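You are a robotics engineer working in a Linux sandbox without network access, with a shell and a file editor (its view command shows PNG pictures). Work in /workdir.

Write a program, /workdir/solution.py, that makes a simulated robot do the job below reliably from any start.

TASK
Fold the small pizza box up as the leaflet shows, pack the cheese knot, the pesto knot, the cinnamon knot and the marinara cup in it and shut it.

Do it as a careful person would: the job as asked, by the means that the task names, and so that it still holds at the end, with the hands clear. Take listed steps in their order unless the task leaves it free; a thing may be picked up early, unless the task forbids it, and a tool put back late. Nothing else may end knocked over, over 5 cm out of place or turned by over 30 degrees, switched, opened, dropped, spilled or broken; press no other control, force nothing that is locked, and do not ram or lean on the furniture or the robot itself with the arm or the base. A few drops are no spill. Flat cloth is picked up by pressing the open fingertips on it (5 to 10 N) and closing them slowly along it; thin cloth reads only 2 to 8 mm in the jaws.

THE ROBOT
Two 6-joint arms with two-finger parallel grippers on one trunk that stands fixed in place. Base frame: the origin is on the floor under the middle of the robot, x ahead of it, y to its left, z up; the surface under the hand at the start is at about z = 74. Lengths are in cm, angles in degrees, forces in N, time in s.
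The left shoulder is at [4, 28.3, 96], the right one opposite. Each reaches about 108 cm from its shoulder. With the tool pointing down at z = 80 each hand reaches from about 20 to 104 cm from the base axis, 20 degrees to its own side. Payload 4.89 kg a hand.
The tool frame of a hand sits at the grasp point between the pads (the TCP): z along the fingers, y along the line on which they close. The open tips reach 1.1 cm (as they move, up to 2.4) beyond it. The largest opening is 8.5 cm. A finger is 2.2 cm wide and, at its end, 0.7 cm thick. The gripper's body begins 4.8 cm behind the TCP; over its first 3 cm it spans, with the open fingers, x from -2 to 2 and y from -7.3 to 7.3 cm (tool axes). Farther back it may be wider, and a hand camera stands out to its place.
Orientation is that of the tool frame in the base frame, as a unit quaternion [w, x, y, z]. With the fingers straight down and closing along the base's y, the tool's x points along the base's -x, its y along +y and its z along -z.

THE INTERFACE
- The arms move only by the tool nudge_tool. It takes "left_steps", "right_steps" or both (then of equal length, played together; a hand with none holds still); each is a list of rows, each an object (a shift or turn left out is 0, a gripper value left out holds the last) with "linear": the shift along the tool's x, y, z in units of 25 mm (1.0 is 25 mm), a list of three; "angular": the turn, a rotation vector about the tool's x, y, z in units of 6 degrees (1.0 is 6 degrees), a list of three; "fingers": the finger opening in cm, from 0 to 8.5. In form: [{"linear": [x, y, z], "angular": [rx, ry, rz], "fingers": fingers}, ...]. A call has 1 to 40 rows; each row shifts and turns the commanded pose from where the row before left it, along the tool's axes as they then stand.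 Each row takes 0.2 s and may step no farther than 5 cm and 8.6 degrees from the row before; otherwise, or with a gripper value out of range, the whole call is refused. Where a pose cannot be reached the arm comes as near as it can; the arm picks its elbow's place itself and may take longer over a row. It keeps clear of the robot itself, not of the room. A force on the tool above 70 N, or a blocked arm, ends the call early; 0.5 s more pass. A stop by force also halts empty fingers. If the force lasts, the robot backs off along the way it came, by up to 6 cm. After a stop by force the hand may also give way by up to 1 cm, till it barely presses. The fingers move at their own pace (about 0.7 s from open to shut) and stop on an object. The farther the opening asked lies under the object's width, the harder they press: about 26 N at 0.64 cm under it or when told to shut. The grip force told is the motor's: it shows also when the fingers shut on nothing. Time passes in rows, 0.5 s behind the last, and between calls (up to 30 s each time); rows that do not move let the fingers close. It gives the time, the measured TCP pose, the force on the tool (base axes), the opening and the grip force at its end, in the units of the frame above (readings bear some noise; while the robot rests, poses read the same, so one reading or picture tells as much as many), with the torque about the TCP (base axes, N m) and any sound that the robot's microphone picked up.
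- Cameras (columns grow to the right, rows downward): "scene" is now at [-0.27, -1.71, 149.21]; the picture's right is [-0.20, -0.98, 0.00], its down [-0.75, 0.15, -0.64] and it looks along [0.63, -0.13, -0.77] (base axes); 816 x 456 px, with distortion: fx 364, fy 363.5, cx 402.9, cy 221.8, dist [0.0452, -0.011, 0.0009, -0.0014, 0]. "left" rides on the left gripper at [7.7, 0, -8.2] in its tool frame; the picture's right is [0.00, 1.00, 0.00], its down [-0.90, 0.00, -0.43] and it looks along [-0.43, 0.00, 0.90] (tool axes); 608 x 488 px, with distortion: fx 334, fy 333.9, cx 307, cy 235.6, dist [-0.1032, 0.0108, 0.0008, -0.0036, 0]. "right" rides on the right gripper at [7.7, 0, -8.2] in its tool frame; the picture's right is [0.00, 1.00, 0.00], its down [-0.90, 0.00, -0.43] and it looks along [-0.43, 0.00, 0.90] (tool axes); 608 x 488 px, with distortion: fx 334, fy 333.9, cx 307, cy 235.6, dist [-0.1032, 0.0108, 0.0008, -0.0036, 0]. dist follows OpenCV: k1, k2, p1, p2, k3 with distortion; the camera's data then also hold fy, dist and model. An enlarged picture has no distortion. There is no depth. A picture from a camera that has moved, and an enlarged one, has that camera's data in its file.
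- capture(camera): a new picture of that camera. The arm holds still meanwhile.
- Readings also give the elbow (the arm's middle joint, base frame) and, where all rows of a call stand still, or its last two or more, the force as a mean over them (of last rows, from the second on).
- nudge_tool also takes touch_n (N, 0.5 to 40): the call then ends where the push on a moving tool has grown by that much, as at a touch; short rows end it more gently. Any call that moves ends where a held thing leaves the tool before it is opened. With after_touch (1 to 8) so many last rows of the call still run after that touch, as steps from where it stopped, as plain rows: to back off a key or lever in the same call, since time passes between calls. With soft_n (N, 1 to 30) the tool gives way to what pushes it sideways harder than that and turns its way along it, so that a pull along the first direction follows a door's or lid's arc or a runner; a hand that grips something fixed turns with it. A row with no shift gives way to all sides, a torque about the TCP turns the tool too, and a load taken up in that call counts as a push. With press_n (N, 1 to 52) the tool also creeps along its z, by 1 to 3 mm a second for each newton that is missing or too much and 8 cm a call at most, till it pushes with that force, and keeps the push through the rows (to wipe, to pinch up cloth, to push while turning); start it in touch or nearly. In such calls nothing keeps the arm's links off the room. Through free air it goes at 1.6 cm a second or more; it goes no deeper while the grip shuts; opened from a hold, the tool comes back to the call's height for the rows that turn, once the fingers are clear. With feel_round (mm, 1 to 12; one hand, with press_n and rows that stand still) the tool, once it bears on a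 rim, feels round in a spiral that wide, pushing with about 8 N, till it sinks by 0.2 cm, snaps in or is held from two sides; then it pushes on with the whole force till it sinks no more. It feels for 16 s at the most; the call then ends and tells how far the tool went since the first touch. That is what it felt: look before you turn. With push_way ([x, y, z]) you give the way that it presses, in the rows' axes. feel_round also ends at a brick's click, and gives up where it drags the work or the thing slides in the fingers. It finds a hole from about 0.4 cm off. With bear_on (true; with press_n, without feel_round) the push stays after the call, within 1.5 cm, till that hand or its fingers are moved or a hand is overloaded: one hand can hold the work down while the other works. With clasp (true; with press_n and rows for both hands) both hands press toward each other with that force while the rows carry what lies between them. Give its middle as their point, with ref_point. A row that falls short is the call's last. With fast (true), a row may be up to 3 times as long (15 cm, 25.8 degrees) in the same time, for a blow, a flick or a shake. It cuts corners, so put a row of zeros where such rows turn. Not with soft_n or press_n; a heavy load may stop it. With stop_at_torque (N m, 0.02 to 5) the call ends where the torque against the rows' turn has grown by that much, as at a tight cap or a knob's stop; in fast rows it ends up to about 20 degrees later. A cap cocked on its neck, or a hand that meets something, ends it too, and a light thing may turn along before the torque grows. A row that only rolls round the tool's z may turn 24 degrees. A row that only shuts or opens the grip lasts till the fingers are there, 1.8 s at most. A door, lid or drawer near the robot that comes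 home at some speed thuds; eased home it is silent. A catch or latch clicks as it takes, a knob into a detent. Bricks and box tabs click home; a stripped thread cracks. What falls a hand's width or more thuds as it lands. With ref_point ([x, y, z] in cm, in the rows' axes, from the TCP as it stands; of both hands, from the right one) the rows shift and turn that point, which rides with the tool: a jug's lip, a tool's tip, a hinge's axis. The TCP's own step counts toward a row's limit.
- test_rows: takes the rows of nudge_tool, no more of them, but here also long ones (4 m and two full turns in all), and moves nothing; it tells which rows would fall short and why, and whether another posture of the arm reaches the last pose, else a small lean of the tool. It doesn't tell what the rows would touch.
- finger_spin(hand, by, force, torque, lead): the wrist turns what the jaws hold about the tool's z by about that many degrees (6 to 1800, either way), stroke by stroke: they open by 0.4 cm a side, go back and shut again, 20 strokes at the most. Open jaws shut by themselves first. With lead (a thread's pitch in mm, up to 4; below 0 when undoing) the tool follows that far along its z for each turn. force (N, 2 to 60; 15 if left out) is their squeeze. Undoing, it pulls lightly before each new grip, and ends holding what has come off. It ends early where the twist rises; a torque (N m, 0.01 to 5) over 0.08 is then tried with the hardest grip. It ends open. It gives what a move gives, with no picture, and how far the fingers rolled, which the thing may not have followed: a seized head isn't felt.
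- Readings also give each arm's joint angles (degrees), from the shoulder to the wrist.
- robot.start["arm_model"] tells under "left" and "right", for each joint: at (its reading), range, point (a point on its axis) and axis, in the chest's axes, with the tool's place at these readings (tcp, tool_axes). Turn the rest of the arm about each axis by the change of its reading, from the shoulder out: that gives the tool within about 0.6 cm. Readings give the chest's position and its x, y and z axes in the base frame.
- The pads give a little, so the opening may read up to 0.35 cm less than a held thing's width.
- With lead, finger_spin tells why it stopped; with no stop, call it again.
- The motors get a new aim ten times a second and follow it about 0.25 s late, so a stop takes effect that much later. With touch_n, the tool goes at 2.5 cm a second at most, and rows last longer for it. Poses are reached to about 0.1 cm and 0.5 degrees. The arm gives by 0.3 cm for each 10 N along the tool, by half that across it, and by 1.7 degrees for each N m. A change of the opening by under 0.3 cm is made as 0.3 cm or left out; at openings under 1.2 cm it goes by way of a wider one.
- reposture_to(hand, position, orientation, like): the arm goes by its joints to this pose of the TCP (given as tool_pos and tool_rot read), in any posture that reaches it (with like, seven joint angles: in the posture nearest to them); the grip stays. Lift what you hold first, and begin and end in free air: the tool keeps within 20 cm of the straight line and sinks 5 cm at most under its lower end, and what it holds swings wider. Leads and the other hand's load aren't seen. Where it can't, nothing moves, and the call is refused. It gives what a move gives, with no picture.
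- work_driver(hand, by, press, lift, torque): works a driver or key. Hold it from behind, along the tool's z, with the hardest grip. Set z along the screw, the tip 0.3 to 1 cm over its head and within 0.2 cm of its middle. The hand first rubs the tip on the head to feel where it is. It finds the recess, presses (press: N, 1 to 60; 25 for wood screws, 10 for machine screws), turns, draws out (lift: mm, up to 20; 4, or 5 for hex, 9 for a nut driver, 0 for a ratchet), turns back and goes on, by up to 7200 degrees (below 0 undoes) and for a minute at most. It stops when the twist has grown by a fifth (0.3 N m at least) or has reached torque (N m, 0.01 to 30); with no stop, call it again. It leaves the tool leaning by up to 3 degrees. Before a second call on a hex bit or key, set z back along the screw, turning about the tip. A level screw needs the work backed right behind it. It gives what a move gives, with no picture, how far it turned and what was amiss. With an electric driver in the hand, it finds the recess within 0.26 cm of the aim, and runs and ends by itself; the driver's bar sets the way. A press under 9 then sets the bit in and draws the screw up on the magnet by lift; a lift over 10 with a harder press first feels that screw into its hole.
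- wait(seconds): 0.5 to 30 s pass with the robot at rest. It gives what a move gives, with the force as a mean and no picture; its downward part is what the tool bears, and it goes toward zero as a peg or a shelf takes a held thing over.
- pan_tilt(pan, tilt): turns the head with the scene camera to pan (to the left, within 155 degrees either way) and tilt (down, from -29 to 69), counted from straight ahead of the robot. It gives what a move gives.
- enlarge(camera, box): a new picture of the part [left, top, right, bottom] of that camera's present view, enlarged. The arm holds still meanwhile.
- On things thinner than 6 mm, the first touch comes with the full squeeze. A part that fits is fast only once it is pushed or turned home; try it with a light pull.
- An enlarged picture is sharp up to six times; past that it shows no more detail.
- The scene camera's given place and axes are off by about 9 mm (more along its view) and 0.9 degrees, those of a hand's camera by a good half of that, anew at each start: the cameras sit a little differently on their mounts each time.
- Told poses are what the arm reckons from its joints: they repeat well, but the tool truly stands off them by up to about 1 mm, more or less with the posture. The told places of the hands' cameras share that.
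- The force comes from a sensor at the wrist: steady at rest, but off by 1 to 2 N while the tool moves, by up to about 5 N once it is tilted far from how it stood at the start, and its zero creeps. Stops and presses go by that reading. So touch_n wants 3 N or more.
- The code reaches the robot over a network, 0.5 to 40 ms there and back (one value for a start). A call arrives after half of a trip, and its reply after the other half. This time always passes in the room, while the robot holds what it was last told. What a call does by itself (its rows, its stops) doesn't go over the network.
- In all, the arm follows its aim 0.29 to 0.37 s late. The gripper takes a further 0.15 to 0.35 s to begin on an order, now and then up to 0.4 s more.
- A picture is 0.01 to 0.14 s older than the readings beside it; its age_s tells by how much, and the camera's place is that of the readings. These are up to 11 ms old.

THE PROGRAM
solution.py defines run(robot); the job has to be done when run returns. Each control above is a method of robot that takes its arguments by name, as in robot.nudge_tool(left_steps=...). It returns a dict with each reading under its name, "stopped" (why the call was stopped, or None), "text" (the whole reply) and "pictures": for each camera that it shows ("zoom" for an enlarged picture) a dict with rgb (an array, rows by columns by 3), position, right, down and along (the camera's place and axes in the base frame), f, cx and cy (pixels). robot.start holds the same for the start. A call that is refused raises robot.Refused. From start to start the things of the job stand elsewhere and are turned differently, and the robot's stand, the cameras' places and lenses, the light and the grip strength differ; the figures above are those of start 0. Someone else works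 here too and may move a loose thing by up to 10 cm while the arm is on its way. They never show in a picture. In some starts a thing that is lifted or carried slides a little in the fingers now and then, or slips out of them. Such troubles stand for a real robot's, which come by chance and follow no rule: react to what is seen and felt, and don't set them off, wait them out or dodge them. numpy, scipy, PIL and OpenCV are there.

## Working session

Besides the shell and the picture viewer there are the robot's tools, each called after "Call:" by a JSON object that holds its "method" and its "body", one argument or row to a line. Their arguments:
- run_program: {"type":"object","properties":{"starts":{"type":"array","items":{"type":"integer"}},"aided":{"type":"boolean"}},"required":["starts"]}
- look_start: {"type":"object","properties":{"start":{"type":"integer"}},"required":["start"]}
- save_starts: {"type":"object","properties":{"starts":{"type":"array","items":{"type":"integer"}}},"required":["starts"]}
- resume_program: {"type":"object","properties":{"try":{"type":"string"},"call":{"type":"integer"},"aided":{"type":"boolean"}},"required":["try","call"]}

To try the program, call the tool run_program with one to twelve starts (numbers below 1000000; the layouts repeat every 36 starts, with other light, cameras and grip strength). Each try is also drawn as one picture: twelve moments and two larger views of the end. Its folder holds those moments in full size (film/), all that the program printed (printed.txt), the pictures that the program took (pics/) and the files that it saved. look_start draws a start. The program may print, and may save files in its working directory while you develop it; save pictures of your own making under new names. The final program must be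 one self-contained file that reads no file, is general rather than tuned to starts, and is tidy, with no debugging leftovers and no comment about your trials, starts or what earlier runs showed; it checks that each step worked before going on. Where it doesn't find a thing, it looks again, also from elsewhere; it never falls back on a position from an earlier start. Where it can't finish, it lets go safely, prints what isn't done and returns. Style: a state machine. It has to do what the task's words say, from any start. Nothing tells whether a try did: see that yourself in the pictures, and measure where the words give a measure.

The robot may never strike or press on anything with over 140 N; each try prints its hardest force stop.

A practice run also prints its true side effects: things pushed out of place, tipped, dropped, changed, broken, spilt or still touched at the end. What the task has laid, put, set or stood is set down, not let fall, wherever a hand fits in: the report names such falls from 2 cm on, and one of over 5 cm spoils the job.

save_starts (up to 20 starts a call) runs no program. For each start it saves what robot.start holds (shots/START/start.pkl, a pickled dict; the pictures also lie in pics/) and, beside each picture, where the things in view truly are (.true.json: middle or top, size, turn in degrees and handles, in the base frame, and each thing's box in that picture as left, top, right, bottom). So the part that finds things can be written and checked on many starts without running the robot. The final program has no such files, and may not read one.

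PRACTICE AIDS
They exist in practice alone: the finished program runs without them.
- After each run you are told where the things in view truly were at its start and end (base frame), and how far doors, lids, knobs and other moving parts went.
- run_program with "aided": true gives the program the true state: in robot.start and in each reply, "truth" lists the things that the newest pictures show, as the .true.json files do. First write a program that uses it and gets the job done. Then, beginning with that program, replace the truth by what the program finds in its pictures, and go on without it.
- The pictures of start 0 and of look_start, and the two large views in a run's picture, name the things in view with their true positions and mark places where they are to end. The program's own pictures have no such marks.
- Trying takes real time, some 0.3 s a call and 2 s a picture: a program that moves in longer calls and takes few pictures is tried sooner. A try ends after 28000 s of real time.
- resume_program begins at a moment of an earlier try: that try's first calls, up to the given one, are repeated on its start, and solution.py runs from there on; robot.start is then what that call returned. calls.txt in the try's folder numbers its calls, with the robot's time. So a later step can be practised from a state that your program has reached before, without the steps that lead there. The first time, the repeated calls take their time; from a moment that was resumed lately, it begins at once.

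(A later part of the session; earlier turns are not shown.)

```bash
cd /workdir && wc -l src/*.py && cat src/g_job.py
```

```text
  185 src/a_base.py
   89 src/b_arm.py
  251 src/c_see.py
  168 src/d_room.py
  445 src/e_plan.py
  307 src/f_move.py
  500 src/g_job.py
 1945 total


# ----------------------------------------------------------------------------------- the job

REST = {**dict.fromkeys(SIDES, 90), **dict.fromkeys(EARS + WINGS, 93), 'flap': 68}
LID = ('back wall', 'lid')
TABS = 2
GRIPS = dict(zip(THINGS, ((4.85, 0.8), (4.85, 0.8), (4.85, 2), (5.25, 2))))  # first opening, holding force


class Job(Sight):
    """The state machine: each state is a method that acts, checks and returns the next state."""
    TRIES, TROUBLES, STATES = 6, 16, 170

    def __init__(self, robot):
        super().__init__(robot)
        self.places, self.views, self.done, self.failures = {}, [], set(), defaultdict(list)
        self.groups, self.task = make_tasks(self.places), None
        self.skills = {**dict.fromkeys(SIDES + WINGS + ('flap',), self.fold_panel),
                       **dict.fromkeys(EARS, self.fold_ear), **dict.fromkeys(THINGS, self.pack),
                       'front wall': self.crease_front, 'inner wall': self.roll_front,
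                       'lift': self.lift_lid, 'raise': self.raise_lid,
                       'shut': self.shut}

    def run(self):
        state, troubles = self.find_blank, 0
        for _ in range(self.STATES):
            try:
                state = state()
            except (Trouble, self.robot.Refused) as trouble:
                print(f'{state.__name__.replace("_", " ")}: {trouble}')
                if state in self.skills.values():
                    self.failures[self.task.name] += [self.box.pose] * (1 + isinstance(trouble, Blocked))
                troubles += 1
                state = self.recover if troubles <= self.TROUBLES else None
            if state is None:
                break
        if self.pending():
            print('Not done:', ', '.join(task.name for group in self.pending() for task in group))
            with suppress(Trouble, self.robot.Refused):
                self.let_go()

    # ------------------------------------------------------------------------------- surveying

    def find_blank(self):
        """Look the table over for the flat blank, then set both cameras right by it."""
        self.room, self.box, self.views = Room(), Box(), []
        under = {hand: self.aim[hand].p * (1, 1, 0) + TABLE * UP for hand in HANDS}
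        for ahead, aside in ((-8, 0), (25, 0), (-5, 35), (25, 35)):
            for hand in HANDS:
                self.views += self.view_of(under[hand] + (ahead, aside * ARMS[hand].side, 0), 52, [180], [hand])
            box, score = search_box(self.views, Box()) if ahead > 0 and self.views else (None, 0)
            if score > 0.45:
                break
        else:
            raise Trouble('the blank is not to be seen')
        close = []
        for hand in HANDS:
            for y, turns in ((-3, (0, 30, -30)), (7, (90, 270, 60, 240)), (18, (180, 150, 210))):
                close += self.view_of(box.world([0, y, 0]), 42, box.pose[2] + A(turns), [hand])
        learn_colours(close, box)
        self.views += close
        self.box, share, _ = fit_box(self.views, box, slide=(3, 5), calibrate=True, reaches=(20, 14, 8, 5, 3, 3))
        if share < 0.7:
            raise Trouble('the blank does not show plainly')
        return self.find_tray

    def find_tray(self):
        """Look closer at whatever may be the knots and the cup, then chart the table."""
        found = [find_things(view) for view in self.views]
        hints = [knot[0] for knots, _ in found for knot in knots] + [cup for _, cups in found for cup in cups]
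        while hints:
            crowd = max(([hint for hint in hints if norm(hint - middle) < 13] for middle in hints), key=len)
            focus = A([*np.mean(crowd, 0), TABLE])
            for yaws in ((180, 150, 210), (90, 270, 120, 240)):
                for view in self.view_of(focus, 39, yaws):
                    self.places.update(name_things(*find_things(view)) or {})
                    if self.places:
                        self.room.chart(self.views + [view], self.box, tray_under(self.places))
                        return self.choose
            hints = [hint for hint in hints if norm(hint - focus[:2]) > 13]
        raise Trouble('the knots and the cup are not to be seen')

    # -------------------------------------------------------------------------------- deciding

    def pending(self):
        """The groups of steps that are still to do."""
        groups = [[task for task in group if task.name not in self.done] for group in self.groups]
        return [group for group in groups if group]

    def margin(self, task, box):
        """How well a pose of the box suits a step; not at all where that step has failed twice."""
        failed = sum(box.is_near(pose, 5) for pose in self.failures[task.name])
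        return -9 if failed > 1 else task.margin(self.room, box)

    def choose(self):
        """Take up a next step that can be done where the box lies, or have the box moved."""
        if not self.pending() or max(map(len, self.failures.values()), default=0) > self.TRIES:
            return None
        self.places.update({name: self.box.world([*slot, 0])[:2] for name, slot in zip(THINGS, SLOTS)
                            if name in self.done})
        group = self.pending()[0]
        margins = [self.margin(task, self.box) for task in group]
        if max(margins) < 0.4:
            return self.slide_box
        self.task = group[np.argmax(margins)]
        return self.skills[self.task.name]

    def judge(self, worked):
        """Note how the present step came out."""
        if worked:
            self.done.add(self.task.name)
        else:
            self.failures[self.task.name].append(self.box.pose)
        return self.choose

    def let_go(self):
        """Open the fingers a little and lift both hands, the one that presses harder last."""
        for hand in sorted(HANDS, key=lambda hand: self.read(hand, 'force')[2]):
            self.settle(hand)
            if self.read(hand, 'opening') > 0.15 and self.tip(hand)[2] < 25:
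                self.stay(hand, min(8.5, self.read(hand, 'opening') + 2))
            self.rise(hand)

    def recover(self):
        self.let_go()
        if not self.places:
            return self.find_blank
        name = self.task.name if self.task else None
        self.inspect(FRONT if name in FRONT and not self.locked else (name,) if name in REST else
                     LID if name in ('lift', 'raise', 'shut') else ())
        return self.choose

    def slide_box(self):
        """Slide the box towards a pose where the next steps can be done, as far as one grip goes."""
        groups = self.pending()
        demands = [lambda box: max(self.margin(task, box) for task in groups[0])]
        demands += [partial(self.margin, task) for group in groups for task in group]
        pinching = max(self.box.folds[name] for name in SIDES) > 70
        path = Moves(self.room, self.box, pinching).best(self.box, demands)
        if path is None:
            raise Trouble('there is no place for the next step')
        before, fingers = self.box, 3 * pinching
        for hand, p, R in plan_slides(self.room, self.box, path)[:6]:
            over = p - 10 * R[..., 2]
            sweep = ARMS[hand].balls(ARMS[hand].solve(np.r_[p, over], np.r_[R, R])[0], 3)
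            with suppress(Blocked):
                self.travel({hand: Pose(over[0], R[0], fingers)}, sweep=sweep)
                break
        else:
            raise Trouble('no hand reaches the box')
        self.locate(hand)
        grip = Pose(self.box.world(before.local(p[0])), self.box.axes @ before.axes.T @ R[0])
        if pinching:
            self.feel_along(hand, [shifted(grip, -5 * grip.R[:, 2]), grip])
            self.stay(hand, 0)
            self.go(hand, list(map(Pose, p[1:], R[1:])), step=1.5, turn=3, rest=1)
        else:
            self.land(hand, grip)
            self.stay(hand, **self.pressing(hand, 11))
            self.go(hand, [shifted(self.aim[hand], each - p[0]) for each in p[1:]], step=1.2, rest=1,
                    **self.pressing(hand, 11))
        self.box = self.box.at(path[len(p) - 1])
        self.stay(hand, fingers)
        self.rise(hand)
        self.inspect()
        return self.choose

    # --------------------------------------------------------------------------------- folding

    def take_stance(self, force, fingers=0):
        """Bring both hands over their places and have one of them hold the box down."""
        _, worker, way, hold = self.task.stance(self.room, self.box)
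        self.travel({worker: self.at(*way[0], fingers), OTHER[worker]: self.at(*hold[1], 0)})
        self.locate(*HANDS)
        self.land(OTHER[worker], self.at(*hold[0]))
        self.stay(OTHER[worker], rest=6, bear_on=True, **self.pressing(OTHER[worker], force))
        return worker, way

    def stand_off(self, worker):
        self.rise(worker)
        self.rise(OTHER[worker])

    def peel(self, hand, R, crease, out, reach, force, lift, curl=()):
        """Lift a panel's edge off the table by friction, unless it stands up enough to give way."""
        def at(out_by, height):
            return self.at(crease + out * (out_by + 1.1) + UP * height, R)

        def resistance():
            return (self.read(hand, 'force') - unloaded) @ self.box.axes @ out

        self.feel_along(hand, [at(reach + 0.9, 9), at(reach + 0.9, 0.6)])
        self.stay(hand, rest=2)
        unloaded = self.read(hand, 'force')
        heights = np.cumsum(np.minimum(0.08 * 1.18 ** np.arange(40), 0.45))
        heights = heights[heights < reach * sin(lift)]
        for wanted, low in ((force, 0.03), (1.1 * force, -0.02), (1.2 * force, -0.07)):
            self.settle(hand)
            self.go(hand, [at(reach + 0.5, low)], step=0.4)
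            push = wanted / 24
            for _ in range(5):
                self.go(hand, [at(reach - push, low)], step=0.4, rest=2)
                if resistance() > 0.93 * wanted:
                    break
                push += min((wanted - resistance()) / 18, 0.6)
            else:
                if resistance() < 6:
                    return
                raise Trouble('the box gives way')
            shift = (self.tip(hand) - crease) @ out - 1.1 - reach
            self.box, push = self.box.at(self.box.pose + self.box.axes @ out * shift), push + shift
            self.go(hand, [at(np.sqrt(reach ** 2 - height ** 2) - push, height) for height in heights], step=1)
            lifted = resistance() > 2.5
            if lifted and curl:
                self.go(hand, [at(*curl)], step=0.3, rest=3)
            self.go(hand, [at(reach + 0.8, self.tip(hand)[2]), at(reach + 0.8, 0.2)], step=1.5)
            if lifted:
                return
        raise Trouble('the edge slips off the fingers')

    def overfold(self):
        """How far to bend the present panel so that it springs back to where it should rest."""
        name = self.task.name
        short = REST[name] - self.box.folds[name] if self.box.folds[name] > 40 else 0
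        return OVERFOLD[name] + np.clip(short / 0.62, 0, 6 + 20 * (name == 'flap'))

    def judge_fold(self, focus):
        name = self.task.name
        self.box = self.box.folded({name: REST[name]})
        self.inspect((name,), focus)
        return self.judge(self.box.folds[name] > REST[name] - 8 - 3 * len(self.failures[name]))

    def fold_panel(self):
        """Fold up a side, a wing or the flap, past upright so that it stays standing."""
        name, top = self.task.name, self.overfold()
        panel, reach = BLANK[name], width(name)
        hand, way = self.take_stance(44)
        R, out, along = way[0][1], heading(panel.out), heading(panel.out + 90)
        crease = panel.hinge * (1, 1, 0)
        if self.box.folds[name] < 30:
            self.peel(hand, R, crease, out, reach, 26, 38)
        else:
            self.feel_along(hand, [self.at(way[1][0] + UP, R)])
        self.go(hand, [self.at(crease + out * (reach + by) + 0.12 * UP, R) for by in (1.8, 0.4)], step=1)
        path = [self.at(tip, R) for tip in over_path(name, top, (way[-1][0] - crease) @ along)]
        self.go(hand, path, step=1, rest=20)
        self.go(hand, path[:-14:-3] + [shifted(path[-13], self.box.axes @ (2 * out + UP))], step=1.5)
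        self.stand_off(hand)
        self.judge_fold((0, 0) if name in SIDES else (0, 22))
        if self.box.folds[name] > 60:
            self.box = self.box.folded({ear: -32 for ear in EARS if BLANK[ear].parent == name})
        return self.choose

    def fold_ear(self):
        """Sweep an ear round its crease, past square so that it stays turned in."""
        name, top = self.task.name, self.overfold()
        hand, ((_, R), *_) = self.take_stance(20)
        path = [self.at(tip, R) for tip in ear_path(name, R, top)]
        self.feel_along(hand, [shifted(path[0], 6 * UP), path[0]])
        self.go(hand, path, step=2, rest=14)
        self.go(hand, path[:6:-2], step=2)
        self.go(hand, [self.at(tip, R) for tip in side_push(name, R)[:3]], step=1.2, rest=3)
        self.go(hand, [self.at(side_push(name, R)[3], R)])
        self.stand_off(hand)
        return self.judge_fold((0, 0))

    def crease_front(self):
        """Push the front wall upright and bend its inner wall over; both spring part of the way back."""
        hand, ((_, R), *_, (_, last)) = self.take_stance(35)
        if self.box.corners('inner wall')[:, 2].max() > TABLE + 1.3:
            self.feel_along(hand, [self.at((0, -22, 9), R), self.at((0, -22, 0.5), R)])
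        else:
            self.peel(hand, R, A([0, -9.65, 0]), -Y, 10.5, 13, 20, curl=(7.7, 4.5))
        path = [self.at(*pose) for pose in front_path(R, angle_between(R, last))]
        self.go(hand, path, step=1.3, rest=8)
        self.go(hand, [self.at(tip, last) for tip in ((0, -7, 6), (0, -12, 7), (0, -16, 10))], step=1.2)
        self.stand_off(hand)
        self.box = self.box.folded(CREASED)
        self.inspect(FRONT, (0, 4))
        creased = self.box.folds['wall top'] + self.box.folds['inner wall'] > 45
        if creased and self.box.folds['front wall'] > 35:
            self.box = self.box.folded(CREASED)
        return self.judge(creased)

    def roll_over(self, hand, R):
        """Stand the front wall up with one finger, then pinch its inner wall down behind the ears."""
        def astride(y, z, opening, tilt=0):
            return self.at((0, y, z) - rot(X, tilt)[:, 1] * opening / 2, rot(X, tilt) @ R, opening)

        self.feel_along(hand, [astride(-18, 9, 4.5, 20), astride(-18, 3.8, 4.5, 20)])
        self.go(hand, [astride(y, z, 4.5, 20) for y, z in ((-13.5, 3.8), (-10.5, 5.3), (-9, 5.7), (-5.8, 5.5))],
                step=0.6)
        self.go(hand, [astride(-5.9, 4.6, 5.2)], turn=3)
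        self.go(hand, [astride(-5.9, 4.3, 5.2)], step=0.5)
        for y, z, opening in ((-5.9, 4.0, 4.2), (-6.2, 3.0, 3.7), (-7.0, 2.6, 2.9)):
            self.go(hand, [astride(y, z, opening)], rest=2)
        for lean, y, z, squeeze in ((8, -7.0, 2.3, 0), (16, -6.9, 1.8, 0), (24, -6.9, 1.3, 0), (30, -7.0, 1.05, 0),
                                    (30, -7.7, 1.05, 0.7), (30, -8.4, 1.05, 0.7), (30, -9.3, 1.05, 0.7)):
            tip, tilt, opening = wall_pinch(lean, y, z)
            self.go(hand, [self.at(tip, tilt @ R, max(0, opening - squeeze))], turn=3, rest=4 if squeeze else 2)
        self.stay(hand, 5)
        self.go(hand, [self.at((0, -9.15, 6.5), R)], step=1)
        self.box = self.box.folded(dict.fromkeys(FRONT, 90))

    def roll_front(self):
        """Roll the front wall over the ears, press till its tabs click and gauge its thickness."""
        hand, way = self.take_stance(20, fingers=4.5)
        R = way[-2][1]
        if self.box.folds['front wall'] < 80:
            self.roll_over(hand, R)
        self.go(hand, [self.at((0, -9.15, HOVER), R)])
        self.stay(hand, 0)
        self.settle(hand)
        for y in (-9.0, -8.6, -9.4):
            self.feel_along(hand, [self.at((0, y, 6.5), R)])
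            self.go(hand, [self.at((0, y, 4.1), R)], step=0.5, rest=2)
            self.go(hand, [self.at((0, -9.2, 6.5), R)])
            if self.clicks >= TABS:
                break
        self.stay(hand, 3)
        self.feel_along(hand, [self.at((0, -9.2, 3), R)])
        self.stay(hand, 0, rest=4)
        thickness = self.read(hand, 'opening')
        self.stay(hand, 3)
        self.stand_off(hand)
        locked = 0.6 < thickness < 1.4 and (self.clicks >= TABS or self.failures['inner wall'])
        if locked:
            self.box, self.locked = self.box.folded(WALLED), tuple(WALLED)
        elif self.failures['inner wall']:
            self.done.remove('front wall')
        self.inspect(() if locked else FRONT, (0, 0))
        return self.judge(locked)

    def swing(self):
        """How far the lid's edge stands up from the table, as an angle about the back wall's foot."""
        _, y, z = lid_point(*(self.box.folds[name] for name in LID))
        return azimuth((y - 9.65, z))

    def lift_lid(self):
        """Lift the lid by its flap so that its creases give and it stays off the table."""
        hand, way = self.take_stance(20, fingers=4.5)
        yaw, (tip, R) = azimuth(way[0][1][:, 0]), way[1]
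        self.feel_along(hand, [self.at(tip + (0, 0.7, 6), R), self.at(tip + (0, 0.7, 0), R)])
        self.go(hand, [self.at(tip, R, 0)], rest=4)
        path = [self.at(*flap_grip(swing, yaw)) for swing in range(5, 70, 5)]
        self.go(hand, path, rest=3)
        self.go(hand, path[:3:-1])
        self.stay(hand, 4)
        self.go(hand, [shifted(path[4], -5 * path[4].R[:, 2])])
        self.box = self.box.folded({'back wall': 15, 'lid': 5})
        self.stand_off(hand)
        self.inspect(LID, (0, 16))
        return self.judge(self.swing() > 6)

    def swing_up(self, hand):
        """Get a fingertip under the lid's edge and swing the lid upright."""
        self.feel_along(hand, [self.at(BEHIND_LID + 14 * UP, down(90)), self.at(BEHIND_LID, down(90))])
        self.go(hand, [self.at(lid_arc(swing), down(90)) for swing in (9, 14, 20, 26, 32, 40, 50, 60, 70, 80, 90)],
                step=1.5)

    def raise_lid(self):
        """Stand the back wall up against the ears; the lid then leans back, open."""
        hand, _ = self.take_stance(20)
        self.swing_up(hand)
        self.go(hand, [self.at((0, y, z), BACK_PUSH) for y, z in ((13.9, 18), (13.4, 10), (12.6, 6), (10.6, 4.5))],
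                step=1.5, rest=5)
        self.go(hand, [self.at((0, y, z), BACK_PUSH) for y, z in ((14, 5), (24, 12), (28, 26))], step=2)
        self.box = self.box.folded({'back wall': 30, 'lid': 5})
        self.stand_off(hand)
        self.inspect(LID, (0, 12))
        return self.judge(self.swing() > 12)

    def shut(self):
        """Swing the lid over, tuck its flap in behind the front wall and press it home."""
        hand, _ = self.take_stance(10)
        tucker = OTHER[hand]

        def push(*swings):
            return [self.at(*lid_push(swing)) for swing in swings]

        def tuck(y, z):
            return self.at(A([0, y, z]) + 1.1 * TUCK[:, 0], TUCK)

        self.swing_up(hand)
        self.go(hand, push(100, 110, 120, 128), step=1)
        self.go(tucker, [tuck(-8.6, 7.5), tuck(-12.3, 8)], rest=1)
        self.settle(tucker)
        self.go(hand, push(135, 140, 145, 150, 155, 160, 164), step=1)
        self.go(tucker, [tuck(-7.6, 8)], step=0.7, rest=1)
        self.go_together({hand: push(166, 168, 170, 172),
                          tucker: [tuck(-7.6 - 0.15 * k, 8 - 0.38 * k) for k in (1, 2, 3, 4)]})
        self.go(tucker, [tuck(-11, 7), tuck(-16, 14)])
        self.go(hand, push(180, 185), step=0.4, rest=4, touch_n=25)
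        self.go(hand, push(165), step=0.5)
        self.box = self.box.folded({'back wall': 90, 'lid': 90, 'flap': 90})
        self.rise(hand, 20)
        self.rise(tucker, 20)
        self.inspect(LID, (0, 0))
        return self.judge(self.box.folds['back wall'] > 80 and self.box.folds['lid'] > 84)

    # --------------------------------------------------------------------------------- packing

    def spot(self, view):
        """Note where a view shows the things to be; tells if the one to pack is among them."""
        knots, cups = find_things(view)
        sought = self.task.name
        names, middles = (THINGS[3:], cups) if sought == THINGS[3] else (THINGS[:3], [knot[0] for knot in knots])
        if middles:
            gaps = norm(A([self.places[name] for name in names])[:, None] - A(middles))
            for row, column in zip(*linear_sum_assignment(np.minimum(gaps, 30) ** 2)):
                if names[row] == sought and gaps[row, column] < 25:
                    self.places[sought] = middles[column]
                    return True
        return False

    def seek(self):
        """Look for the thing to pack from above its last place."""
        focus = A([*self.places[self.task.name], TABLE])
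        for yaws, distance in (((180, 150, 210, 120, 240), 32), ((90, 270, 60, 300), 42), ((0, 30, 330), 42)):
            if any(map(self.spot, self.view_of(focus, distance, yaws))):
                return
        raise Trouble(f'the {self.task.name} is not to be seen')

    def floor_under(self, place):
        """The height of what a thing stands on: the box's base, the tray or the table."""
        point = A([*place, TABLE])
        return CARD if abs(self.box.local(point)).max() < 9 else 0.4 * (self.room.lookup(point)[2] < -1)

    def close_softly(self, hand):
        """Narrow the fingers bit by bit, each time from wider open, until they just hold."""
        widest, enough = GRIPS[self.task.name]
        for opening in widest - 0.08 * np.arange(14):
            self.go(hand, [self.aim[hand]._replace(fingers=fingers) for fingers in (widest + 0.6, opening)], rest=3)
            forces = [self.read(hand, 'grasp_force')]
            while forces[0] > enough / 2 and len(forces) < 3:
                self.stay(hand, rest=1)
                forces.append(self.read(hand, 'grasp_force'))
            if np.median(forces) > enough:
                return
        raise Trouble('there is nothing between the fingers')

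    def carries(self, hand):
        """Whether the thing is still between the fingers, by their force or else by a look."""
        if self.read(hand, 'grasp_force') > 0.4:
            return True
        view, pose = self.picture(hand), self.pose(hand)
        points = pose.p + A([(x, y, 0.8) for x in (0, 1) for y in (-1, 0, 1)]) @ pose.R.T
        return doughy(view.read(view.colour, view.project(points))[:, :2] - view.camera.table).mean() > 0.5

    def carry(self, hand, path):
        """Take the held thing along a path and lower it at the end; tells if it got there."""
        for first in [0, *range(1, len(path) - 1, 8)]:
            leg = path[first:min(first + 8, len(path) - 1)] if first else path[:1]
            self.go(hand, leg, step=2, rest=2)
            if not self.carries(hand):
                self.places[self.task.name] = leg[len(leg) // 2].p[:2]
                return False
        if self.go(hand, [shifted(path[-1], 1.5 * UP)], step=1, touch_n=6) and self.tip(hand)[2] > 3:
            raise Trouble('the thing meets something on its way down')
        self.go(hand, path[-1:], step=0.4, rest=1, touch_n=5)
        self.places[self.task.name] = path[-1].p[:2]
        return True

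    def pack(self):
        """Take the next thing gently, carry it low into the box and set it down in its slot."""
        name, slot = self.task.name, self.task.slot
        _, hand, first, then, lean = self.task.reach(self.room, self.box)

        def grips(feet, back=0):
            yaws = np.linspace(first, then, len(feet))
            return [Pose(*gripping(foot, yaw, lean, back)) for foot, yaw in zip(feet, yaws)]

        expected, target = self.places[name], self.box.world([*slot, CARD + 0.05])
        line = grips(np.linspace([*expected, TABLE + 6], target, 6)) + grips([target + HOVER * UP] * 2)[1:]
        sweep = ARMS[hand].balls(A([ARMS[hand].solve(p, R)[0] for p, R, _ in line]), 7)
        self.travel({hand: grips([A([*expected, TABLE])], 10.3)[0]._replace(fingers=7)}, sweep=sweep)
        if not self.spot(self.picture(hand)):
            self.seek()
            return self.choose
        place = self.places[name]
        if norm(place - expected) > 1.5:
            return self.choose
        grip, = grips([A([*place, TABLE + self.floor_under(place)])])
        self.feel_along(hand, [shifted(grip, -7 * grip.R[:, 2]), grip])
        self.close_softly(hand)
        path = grips([*carry_path(self.box, place, target[:2]), target])
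        try:
            self.carry(hand, path)
        except Trouble:
            reached = norm(A([pose.p for pose in path[:-1]]) - self.pose(hand).p).argmin()
            self.carry(hand, path[reached::-1] + [grip])
        self.stay(hand, self.read(hand, 'opening') + 1.3)
        self.rise(hand)
        if not any(map(self.spot, self.inspect(focus=(0, 0)))):
            self.seek()
        return self.judge(norm(self.box.local(A([*self.places[name], TABLE]))[:2] - slot) < 1.5)


def run(robot):
    Job(robot).run()
```

```bash
cd /workdir && cat src/f_move.py
```

```text
# ------------------------------------------------------------------------------------ moving

Pose = namedtuple('Pose', 'p R fingers', defaults=[None])


def shifted(pose, by):
    return pose._replace(p=pose.p + by)


def stepped(start, way, step, turn):
    """The poses of a way, with more put in between where a step would be too long."""
    poses = []
    for pose in way:
        spin = Rotation.from_matrix(start.R.T @ pose.R).as_rotvec(degrees=True)
        count = int(max(norm(pose.p - start.p) / step, norm(spin) / turn) - 1e-6) + 1
        poses += [Pose(start.p + (pose.p - start.p) * k / count,
                       start.R @ rot(unit(spin), norm(spin) * k / count), pose.fingers)
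                  for k in range(1, count + 1)]
        start = pose
    return poses


def row_between(a, b):
    spin = Rotation.from_matrix(a.R.T @ b.R).as_rotvec(degrees=True)
    row = {'linear': np.round(a.R.T @ (b.p - a.p) / 2.5, 5).tolist(),
           'angular': np.round(spin / 6, 5).tolist()}
    return row if b.fingers is None else {**row, 'fingers': float(b.fingers)}


def waypoints(hand, ends):
    """The given postures of an arm, the same lifted, and high ones all round in which it may wait."""
    arm = ARMS[hand]
    p, R, _ = arm.chain(A(ends))
    lifted, slack = arm.solve(p[:, None] + np.outer([6, 14, 24], UP), np.stack([R] * 3, 1))
    places = A([arm.base + out * heading(swing * arm.side) + up * UP for swing in range(-50, 80, 25)
                for out, up in ((36, 18), (52, 18), (42, 34))])
    waiting = arm.solve(places, A([down(180)] * len(places)))[0]
    waiting[:, 5] = np.resize(np.clip(A(ends)[:, 5], -120, 120), len(places))
    return np.concatenate([ends, lifted[slack > 0.5], waiting])


class Routes:
    """Free ways for both arms, moved one at a time along straight lines of their joint angles."""
    WIDE = 2.5

    def __init__(self, room, box, ends, openings):
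        self.room, self.box, self.openings = room, box, openings
        self.postures = [waypoints(hand, ends[hand]) for hand in HANDS]
        self.shapes = [ARMS[hand].balls(q, openings[hand]) for hand, q in zip(HANDS, self.postures)]
        self.efforts = [(abs(q[:, None] - q) * (1.3, 1.3, 1, 1, 1, 0.8)).max(-1) for q in self.postures]
        left, right = map(self.clearance, self.shapes)
        self.gaps = np.minimum(np.minimum.outer(left, right), ball_gap(self.shapes[0][:, None], self.shapes[1]) - 1)
        self.leg = lru_cache(None)(self.leg)

    def clearance(self, balls):
        return np.min([self.room.clearance(balls), (self.box.distance(balls) - RADII).min(-1),
                       balls[:, 0, 2] - TABLE - 6], 0)

    def leg(self, arm, a, b):
        a, b = self.postures[arm][[a, b]]
        path = np.linspace(a, b, 2 + int(abs(b - a).max() / 2.5))
        balls = ARMS[HANDS[arm]].balls(path, self.openings[HANDS[arm]])
        return path, balls, self.clearance(balls), abs(path - a)[:, :5].max(1) * 0.1

    def is_free(self, arm, before, after):
        """Whether one arm's move keeps wide of everything, but for its ends."""
        _, balls, clearance, along = self.leg(arm, before[arm], after[arm])
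        least = np.minimum(np.minimum(self.gaps[before] + along, self.gaps[after] + along[::-1]) - 0.4, self.WIDE)
        return (clearance > least).all() and (ball_gap(balls, self.shapes[1 - arm][before[1 - arm]]) - 1 > least).all()

    def search(self, wanted):
        """The cheapest moves, as (hand, joint angles), from the first postures to a wanted pair."""
        wanted = np.argwhere(wanted & (self.gaps > min(-0.5, self.gaps[0, 0])))
        if not len(wanted):
            return None
        usable = self.gaps >= min(self.WIDE, self.gaps[0, 0], self.gaps[tuple(wanted.T)].max()) - 0.4
        left = np.min([np.add.outer(self.efforts[0][i], self.efforts[1][j]) for i, j in wanted], 0)
        queue, came = [(0, 0, (0, 0), None, 0)], {}
        for _ in range(2500):
            if not queue:
                break
            _, cost, pair, before, arm = heapq.heappop(queue)
            if pair in came or (before and not self.is_free(arm, before, pair)):
                continue
            came[pair] = before, arm
            if left[pair] == 0:
                moves = []
                while came[pair][0]:
                    (before, arm), after = came[pair], pair
                    moves.insert(0, (HANDS[arm], self.leg(arm, before[arm], after[arm])[0]))
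                    pair = before
                return moves
            for arm in (0, 1):
                for k, effort in enumerate(self.efforts[arm][pair[arm]] + 8):
                    after = (pair[0], k) if arm else (k, pair[1])
                    if usable[after] and after not in came:
                        heapq.heappush(queue, (cost + effort + 1.3 * left[after], cost + effort, after, pair, arm))
        return None


class Motion:
    """Moves the arms, keeping them clear of the room, the box and each other."""

    def __init__(self, robot):
        self.robot, self.reading = robot, robot.start
        self.aim = {hand: self.pose(hand) for hand in HANDS}
        self.room, self.box, self.clicks = Room(), Box(), 0

    def read(self, hand, what):
        return A(self.reading[f'{hand}_{what}'], float)

    def pose(self, hand):
        turn = Rotation.from_quat(np.roll(self.read(hand, 'tool_rot'), -1))
        return Pose(self.read(hand, 'tool_pos'), turn.as_matrix())

    def tip(self, hand):
        """Where the closed fingertips are, in the box frame."""
        pose = self.pose(hand)
        return self.box.local(pose.p + pose.R[:, 2] * TIP)

    def joints(self, hand):
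        return ARMS[hand].solve(*self.pose(hand)[:2])[0]

    def shape(self, hand):
        return ARMS[hand].balls(self.joints(hand), self.read(hand, 'opening'))

    def at(self, tip, R, fingers=None):
        """The pose that puts the closed fingertips at a point of the box frame."""
        R = self.box.axes @ R
        return Pose(self.box.world(tip) - R[:, 2] * TIP, R, fingers)

    def settle(self, *hands):
        self.aim.update({hand: self.pose(hand) for hand in hands})

    def go_together(self, ways, step=3.0, turn=6.0, rest=0, **options):
        """Move hands through their poses, then rest for some rows. Tells if a touch ended it."""
        paths = {hand: stepped(self.aim[hand], way, step, turn) for hand, way in ways.items()}
        count = max(map(len, paths.values())) + rest
        paths = {hand: [self.aim[hand]] + path + [path[-1]._replace(fingers=None)] * (count - len(path))
                 for hand, path in paths.items()}
        for first in range(0, count, 40):
            self.reading = self.robot.nudge_tool(**options, **{
                f'{hand}_steps': list(map(row_between, path[first:first + 40], path[first + 1:]))
                for hand, path in paths.items()})
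            self.aim.update({hand: path[min(first + 40, count)]._replace(fingers=None)
                             for hand, path in paths.items()})
            self.clicks += self.reading['text'].count('click')
            stop = self.reading['stopped'] or ''
            if 'out of reach' in self.reading['text']:
                short = max(norm(self.pose(hand).p - self.aim[hand].p) for hand in ways)
                self.settle(*ways)
                if short > 1 and not stop:
                    raise Trouble('an arm fell short of its pose')
            if stop:
                self.settle(*ways)
                if 'left the tool' in stop:
                    done = first + int(re.search(r'row (\d+)', stop)[1])
                    return self.go_together({hand: path[min(done + 1, count):] for hand, path in paths.items()},
                                            step, turn, **options)
                if 'touch_n' in options and 'changed by' in stop:
                    return True
                raise Trouble(stop)
        if 'press_n' in options:
            self.settle(*ways)
        return False

    def go(self, hand, way, **options):
        return self.go_together({hand: way}, **options)

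    def stay(self, hand, fingers=None, rest=3, **options):
        """Stand still for some rows, perhaps setting the fingers."""
        self.go(hand, [self.aim[hand]._replace(fingers=fingers)], rest=rest, **options)

    def feel_along(self, hand, way, **options):
        """Move through free air with care; a touch that is met twice at one place is an obstacle."""
        met = np.inf
        while self.go(hand, way, touch_n=6, **options):
            if norm(self.aim[hand].p - met) < 0.7:
                raise Trouble('something is in the way of the fingers')
            met, way = self.aim[hand].p, way[-1:]

    def land(self, hand, pose):
        """Come down until the fingers touch, which has to be near the pose."""
        self.feel_along(hand, [shifted(pose, 1.2 * UP)])
        if not self.go(hand, [shifted(pose, -1.2 * UP)], step=0.3, touch_n=4):
            raise Trouble('the fingers found nothing to press on')

    def pressing(self, hand, force):
        """The options of a move that pushes straight down; the arm gives more across the tool."""
        below = -self.aim[hand].R[2]
        way = unit(below * (1.5, 1.5, 1))
        return {'press_n': float(force * way @ below), 'push_way': way.tolist()}

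    def rise(self, hand, height=HOVER):
        """Draw a hand back along its axis until its fingertips are so high, or as far as it can go."""
        self.settle(hand)
        load = self.read(hand, 'force')[2]
        if load > 5:
            self.go(hand, [shifted(self.aim[hand], UP * (load / 25 + 0.6))], step=0.8, rest=1)
            self.settle(hand)
        p, R, _ = self.aim[hand]
        way = [Pose(p + R[:, 2] / R[2, 2] * lift, R) for lift in np.arange(0.5, height - self.tip(hand)[2] + 0.5, 0.5)]
        way = [pose for pose in way if ARMS[hand].solve(pose.p, R)[1] > 0.2]
        if way:
            self.go(hand, [way[0], way[-1]], rest=1)
            self.settle(hand)

    def travel(self, goals, sweep=None, sight=None):
        """Bring one hand or both to their poses through free air.

        A second arm without a goal keeps off the shapes in `sweep` and out of the balls of `sight`.
        """
        self.settle(*HANDS)
        ends = {hand: [self.joints(hand)] for hand in HANDS}
        openings = {hand: self.read(hand, 'opening') for hand in HANDS}
        for hand, pose in goals.items():
            ends[hand].append(ARMS[hand].solve(pose.p, pose.R)[0])
            openings[hand] = pose.fingers
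        routes, wanted = Routes(self.room, self.box, ends, openings), []
        for hand, shapes, others in zip(HANDS, routes.shapes, routes.shapes[::-1]):
            if hand in goals:
                wanted.append(np.arange(len(shapes)) == 1)
                continue
            fine = ball_gap(shapes[:, None], others[1:2] if sweep is None else np.r_[others[1:2], sweep]).min(1) > 4
            if sight is not None:
                fine &= (norm(shapes[:, :, None] - sight[:, :3]) > RADII[:, None] + sight[:, 3]).all((1, 2))
            wanted.append(fine)
        moves = routes.search(np.outer(*wanted))
        if moves is None:
            raise Blocked('there is no free way for the arms')
        for hand, legs in groupby(moves, lambda move: move[0]):
            self.follow(hand, np.concatenate([path for _, path in legs]), goals[hand].fingers if hand in goals else None)

    def follow(self, hand, path, fingers):
        p, R, _ = ARMS[hand].chain(path)
        effort = np.maximum(norm(np.diff(p, axis=0)) / 4.4, A(list(map(angle_between, R, R[1:]))) / 7.8)
        effort = np.r_[0, np.cumsum(effort + 1e-6)]
        marks = np.linspace(0, effort[-1], 2 + int(effort[-1]))[1:]
        p, R, _ = ARMS[hand].chain(np.stack([np.interp(marks, effort, joint) for joint in path.T], -1))
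        self.go(hand, [Pose(*pose, fingers) for pose in zip(p, R)], step=4.9, turn=8.5, rest=1)
        self.settle(hand)


class Sight(Motion):
    """Takes the hand cameras to where they see, and keeps the picture of the box up to date."""
    CAMERA, GAZE = A([7.7, 0, -8.2]), A([-0.3, 0, 0.954])

    def __init__(self, robot):
        super().__init__(robot)
        self.cameras = {hand: Camera() for hand in HANDS}
        self.locked, self.doubted = (), None

    def picture(self, hand):
        picture = self.robot.capture(camera=hand)['pictures'][hand]
        return View(picture, self.cameras[hand], zip(self.shape(OTHER[hand]), RADII + 0.5))

    def view_of(self, focus, distance, yaws, hands=HANDS):
        """The view, if there is one, from above a point, at the earliest of the yaws that suits."""
        options = []
        for hand in hands:
            arm, now = ARMS[hand], self.joints(hand)
            for rank, yaw in enumerate(yaws):
                for lean in (0, 12, 24, 36):
                    R = rot(heading(azimuth(arm.base - focus) + 90), lean) @ down(yaw, 17.5, yaw + 180)
                    for more in (0, 5, 10):
                        p = focus - R @ (self.GAZE * (distance + more) + self.CAMERA)
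                        q, slack = arm.solve(p, R)
                        balls = arm.balls(q, 8.5)
                        if min(slack, self.room.clearance(balls), (self.box.distance(balls) - RADII).min()) > 1.5:
                            cost = 25 * rank + 12 * (lean + more) + abs(q - now).max() + 2 * norm(p - arm.base)
                            options.append((cost, hand, Pose(p, R, 8.5)))
                            break
        for _, hand, pose in sorted(options, key=lambda option: option[0])[:8]:
            eye = pose.p + pose.R @ self.CAMERA
            with suppress(Blocked):
                self.travel({hand: pose}, sight=np.linspace([*eye, 4], [*focus, 22], 6))
                return [self.picture(hand)]
        return []

    def slack_folds(self):
        """The folds that spring, with how far they may be off."""
        return {name: 8 if name in FRONT else 3 for name, fold in self.box.folds.items() if abs(fold) > 5 and name not in self.locked}

    def locate(self, *hands):
        """Correct the box's pose from where the cameras are now.

        A doubt ends the step, unless the same pose was doubted before and has been inspected since.
        """
        box, share, _ = fit_box([self.picture(hand) for hand in hands], self.box, self.slack_folds())
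        if share > 0.45 and self.box.is_near(box.pose, 1.5):
            self.box = self.box.at(box.pose)
        elif self.doubted is None or not self.box.is_near(self.doubted, 0.7):
            self.doubted = self.box.pose
            raise Trouble('the box is not where it was')

    def inspect(self, names=(), focus=(0, 7)):
        """Look at the box from above; find its pose anew, and how far the named panels are folded."""
        views = []
        for turns, distance in (((0, 180, 30, 210, -30, 150, 60, 240, -60, 120), 38), ((90, 270, 60, 240), 46)):
            views += self.view_of(self.box.world([*focus, 0]), distance, self.box.pose[2] + A(turns))
            box = measure_box(views, self.box, names, self.slack_folds()) if views else None
            if box is not None:
                self.box = box
                return views
        raise Trouble('the box is not to be seen')
```

```bash
cd /workdir && cat dev/x_grip.py; cat dev/z_dev.py; cat dev/mk.py; cat dev/grips.py; cat dev/grips2.py; ls runs | tail -30
```

```text
def experiment(self):
    self.views = []
    base = int(abs(self.box.pose[0]) * 10) % 3
    for k, name in enumerate(THINGS[:3]):
        kind = 'ABC'[(k + base) % 3]
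        task = self.task = Packing(name, SLOTS[k], self.places)
        place = self.places[name]
        best = (-9,)
        for hand in HANDS:
            for yaw in task.yaws(self.room, self.box):
                m = rate_poses(self.room, hand, A([[[*place, TABLE + 13], [*place, TABLE + 9]]]), A([[down(yaw)] * 2]), 6)[0][0]
                best = max(best, (min(m, 5) - abs(wrap(yaw - 180)) / 100, hand, yaw))
        _, hand, yaw = best
        self.travel({hand: Pose(A([*place, TABLE + 13]), down(yaw), 7)})
        for rep in range(10):
            if rep % 3 == 0:
                self.go(hand, [Pose(A([*self.places[name], TABLE + 13]), down(yaw), 7)], rest=2)
                self.spot(self.picture(hand))
            grip = Pose(A([*self.places[name], TABLE + 3.05]), down(yaw))
            self.go(hand, [grip], rest=1)
            L('## TRIAL', kind, name, rep)
            goal = 4.6 if k == 2 else 4.3
            try:
                if kind == 'A': self.close_softly(hand)
                elif kind == 'B':
                    for opening in np.arange(5.2, goal - 0.1, -0.3): self.stay(hand, opening)
                else: self.stay(hand, goal)
            except Trouble as e: L('!!', e)
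            L('## HELD', self.read(hand, 'opening'), self.read(hand, 'grasp_force'))
            self.go(hand, [shifted(grip, 1.5 * UP)], step=1, rest=6)
            L('## UP', self.read(hand, 'opening'), self.read(hand, 'grasp_force'))
            self.go(hand, [grip], step=0.5, rest=1)
            self.stay(hand, 6.5)
        self.rise(hand)
    self.done.update(t.name for g in self.groups for t in g)
Job.choose = experiment


# ======================================================= development hook (not in the final program)
import pickle, time, base64, zlib, builtins, traceback
np.set_printoptions(precision=2, suppress=True, linewidth=200)
_log = open('log.txt', 'w')
def L(*a): _log.write(' '.join(str(x) for x in a) + '\n'); _log.flush()
def print(*a): L('!!', *a)
def short(n): return ''.join(w[0] for w in n.split()).upper() if ' ' in n else n.upper()
class Spy:
    def __init__(s, robot):
        s.r, s.start, s.Refused, s.n, s.T, s.clock, s.lastmove = robot, robot.start, robot.Refused, 0, {}, 0, 0
        s.take(robot.start)
    def take(s, r):
        s.seen = set()
        for t in r.get('truth') or []:
            n = t['name'].replace('small pizza box ', '').replace('lid wing', 'wing').replace('lid flap', 'flap')
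            s.T[n] = t; s.seen.add(n)
        if 'clock' in r: s.clock, s.lastmove = r['clock'], s.n
        return r
    def __getattr__(s, name):
        def call(**k):
            s.n += 1; r = s.take(getattr(s.r, name)(**k))
            if name != 'capture':
                extra = [l[:150] for l in r['text'].split('\n') if not l.startswith(('left_', 'right_', 'chest', 'head pan', 'clock', 'left joints', 'right joints', 'stops so far'))]
                J = s.job
                for h in HANDS:
                    if h + '_steps' in k:
                        L(f"  [{s.n}] t={s.clock} {h[0]} n{len(k[h+'_steps'])} tip {J.box.local(A(r[h+'_tool_pos'])+Rotation.from_quat(np.roll(r[h+'_tool_rot'],-1)).as_matrix()[:,2]*TIP)} F {A(r[h+'_force'])@J.box.axes} op {r[h+'_opening']} gf {r[h+'_grasp_force']}", *extra, '|', s.state())
            return r
        return call
    def box(s):
        if 'small pizza box' not in s.T: return None
        b = s.T['small pizza box']
        return Box([*b['centre'][:2], b['yaw']], {n: s.T[n]['now'] for n in BLANK if n in s.T and 'now' in s.T[n]})
    def state(s):
        b = s.box()
        if b is None: return ''
        return f"{b.pose} " + ' '.join(f"{short(n)}={b.folds[n]:.0f}" for n in BLANK if n in s.seen and abs(b.folds[n]) > 1.5)
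DATA = []
def compare(self, tag, names=()):
    t = self.robot.box()
    if t is None: L(f' ~ {tag}', self.box.pose, ' '.join(f"{short(n)} {self.box.folds[n]:.0f}" for n in names)); return
    L(f' ~ [{self.robot.n}] {tag} err', np.r_[t.local(self.box.origin)[:2], wrap(self.box.pose[2] - t.pose[2])], ' '.join(f"{short(n)} {self.box.folds[n]:.0f}/{t.folds[n]:.0f}" for n in names))
def cheat(self, names):
    t = self.robot.box()
    if OVERRIDE and t is not None:
        self.box = self.box.folded({n: t.folds[n] for n in BLANK if n not in self.locked})
        if OVERRIDE > 1 or norm((self.box.pose - t.pose)[:2]) > 0.7: self.box = self.box.at(t.pose)
_picture, _locate, _inspect, _choose, _judge = Sight.picture, Sight.locate, Sight.inspect, Job.choose, Job.judge
def picture(self, hand):
    v = _picture(self, hand); t = self.robot.box()
    DATA.append(dict(n=self.robot.n, hand=hand, other=self.shape(OTHER[hand]), tag=getattr(self, 'tag', None), task=self.task and self.task.name, prior=(self.box.pose, self.box.folds), locked=self.locked,
                     truth=t and (t.pose, t.folds), seen=set(self.robot.seen), things={n: self.robot.T[n]['centre'] for n in THINGS if n in self.robot.T}, camera=dict(vars(self.cameras[hand]))))
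    return v
def looked(original, tag):
    def wrapper(self, *a, **k):
        names = (a[0] if a else ()) if tag == 'inspect' else ()
        self.tag = (tag, names, self.robot.n); out = []
        try:
            out = original(self, *a, **k)
        except Trouble as e:
            L(' ~ FAILED', tag, e)
            if not OVERRIDE or 'free way' in str(e) or 'short' in str(e): raise
            self.box = self.box.at(self.robot.box().pose)
        finally:
            self.tag = None
        compare(self, tag, names); cheat(self, names)
        return out
    return wrapper
def choose(self):
    if self.views: self.views = []; compare(self, 'survey'); L(' things', {short(n): p - self.robot.T[n]['centre'][:2] if n in self.robot.T else p for n, p in self.places.items()})
    state = dict(maps=np.round(self.room.maps * 4).clip(-127, 127).astype(np.int8), box=(self.box.pose, self.box.folds), cameras={h: vars(c) for h, c in self.cameras.items()}, places=self.places, done=self.done, locked=self.locked, reading={k: v for k, v in self.reading.items() if k.startswith(('left_', 'right_'))})
    pickle.dump(state, open(f'state{self.robot.lastmove}.pkl', 'wb')); pickle.dump(DATA, open('looks.pkl', 'wb'))
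    t0 = time.time(); nxt = _choose(self)
    if nxt: L(f'== [{self.robot.lastmove}] t={self.robot.clock} {nxt.__name__} {self.task.name if nxt.__name__ not in ("slide_box", "give_up") else ""} box {self.box.pose}')
    if nxt and sum(map(len, self.failures.values())) > 7: return None
    if nxt and STOP and (STOP in self.done or sum(map(len, self.failures.values())) > 2): return None
    return nxt
def judge(self, worked):
    L(' ~ judge', self.task.name, 'ok' if worked else 'NOT OK'); return _judge(self, worked)
Sight.picture, Sight.locate, Sight.inspect, Job.choose, Job.judge = picture, looked(_locate, 'locate'), looked(_inspect, 'inspect'), choose, judge
def run(robot):
    spy = Spy(robot); job = spy.job = Job(spy); t0 = time.process_time()
    if RESUME:
        s = pickle.loads(zlib.decompress(base64.b64decode(RESUME)))
        job.room.maps = s['maps'].astype(np.float32) / 4; job.box = Box(*s['box']); job.places.update(s['places']); job.done, job.locked = s['done'], s['locked']
        for h in HANDS: vars(job.cameras[h]).update(s['cameras'][h])
        job.find_blank = job.choose
    try:
        job.run()
    except Exception:
        L(traceback.format_exc()); raise
    finally:
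        pickle.dump(DATA, open('looks.pkl', 'wb')); L(f'== END t={spy.clock} calls {spy.n} cpu {time.process_time() - t0:.0f}', spy.state())
#!/usr/bin/env python3
# usage: mk.py [final] [o=1] [stop=name] [resume=runs/040_start0/state123.pkl]
import sys,glob,base64,zlib,py_compile
a=dict(x.split('=',1) if '=' in x else (x,1) for x in sys.argv[1:])
s=''.join(open(f).read() for f in sorted(glob.glob('/workdir/src/[a-y]_*.py')))
if 'final' not in a:
    r=base64.b64encode(zlib.compress(open(a['resume'],'rb').read(),9)).decode() if 'resume' in a else ''
    s+=f"\n\nOVERRIDE={a.get('o',0)}\nSTOP={a.get('stop')!r}\nRESUME={r!r}\n"+open('/workdir/dev/z_dev.py').read()+(open(a['extra']).read() if 'extra' in a else '')
open('/workdir/solution.py','w').write(s); py_compile.compile('/workdir/solution.py',doraise=True); print('ok',len(s))
import sys,glob,re,os
for d in sorted(sum([glob.glob('/workdir/runs/'+a) or glob.glob('/workdir/runs/'+a+'*') for a in sys.argv[1:]],[])):
    cur=None
    for l in open(d+'/log.txt'):
        if l.startswith('=='):
            if cur: print(os.path.basename(d)[4:],*cur)
            m=re.search(r'pack (\w+)',l); cur=[m[1][:4]] if m else None
        elif cur is not None:
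            m=re.search(r'tip \[(.*?)\].* op (\S+) gf (\S+)',l)
            if m and float(m[3])>0.35: cur.append(f"{m[2]}:{m[3]}"+('L' if 'left the tool' in l else '')+('^' if float(m[1].split()[2])>1.5 else ''))
import sys,glob,re,os
for d in sorted(sum([glob.glob('/workdir/runs/'+a) or glob.glob('/workdir/runs/'+a+'*') for a in sys.argv[1:]],[])):
    cur=None; t0=0
    for l in open(d+'/log.txt'):
        if l.startswith('=='):
            if cur and any('L' in c for c in cur): print(os.path.basename(d)[9:],*cur)
            m=re.search(r'pack (\w+)',l); cur=[m[1][:4]] if m else None
        m=re.search(r't=(\S+) . n(\d+) tip \[(.*?)\].* op (\S+) gf (\S+)',l)
        if m:
            dt=float(m[1])-t0; t0=float(m[1])
            if cur is not None and float(m[3].split()[2])<1.2 and float(m[4])<6.5 and (m[2]!='2' or 'left the' in l):
                r=re.search(r'row (\d+)',l)
                cur.append(f"{'' if m[2]=='5' else 'n'+m[2]+'/'}{dt:.1f}s/{m[4]}:{m[5]}"+('L'+r[1] if 'left the tool' in l else ''))
047_start16
047_start18
047_start5
047_start6
048_start16
049_start16
050_start19
050_start20
050_start21
050_start22
050_start24
050_start26
050_start27
050_start28
050_start32
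050_start33
050_start34
050_start35
051_start101
051_start102
051_start103
051_start74
051_start75
051_start76
051_start77
051_start79
051_start81
051_start82
051_start89
051_start95
```

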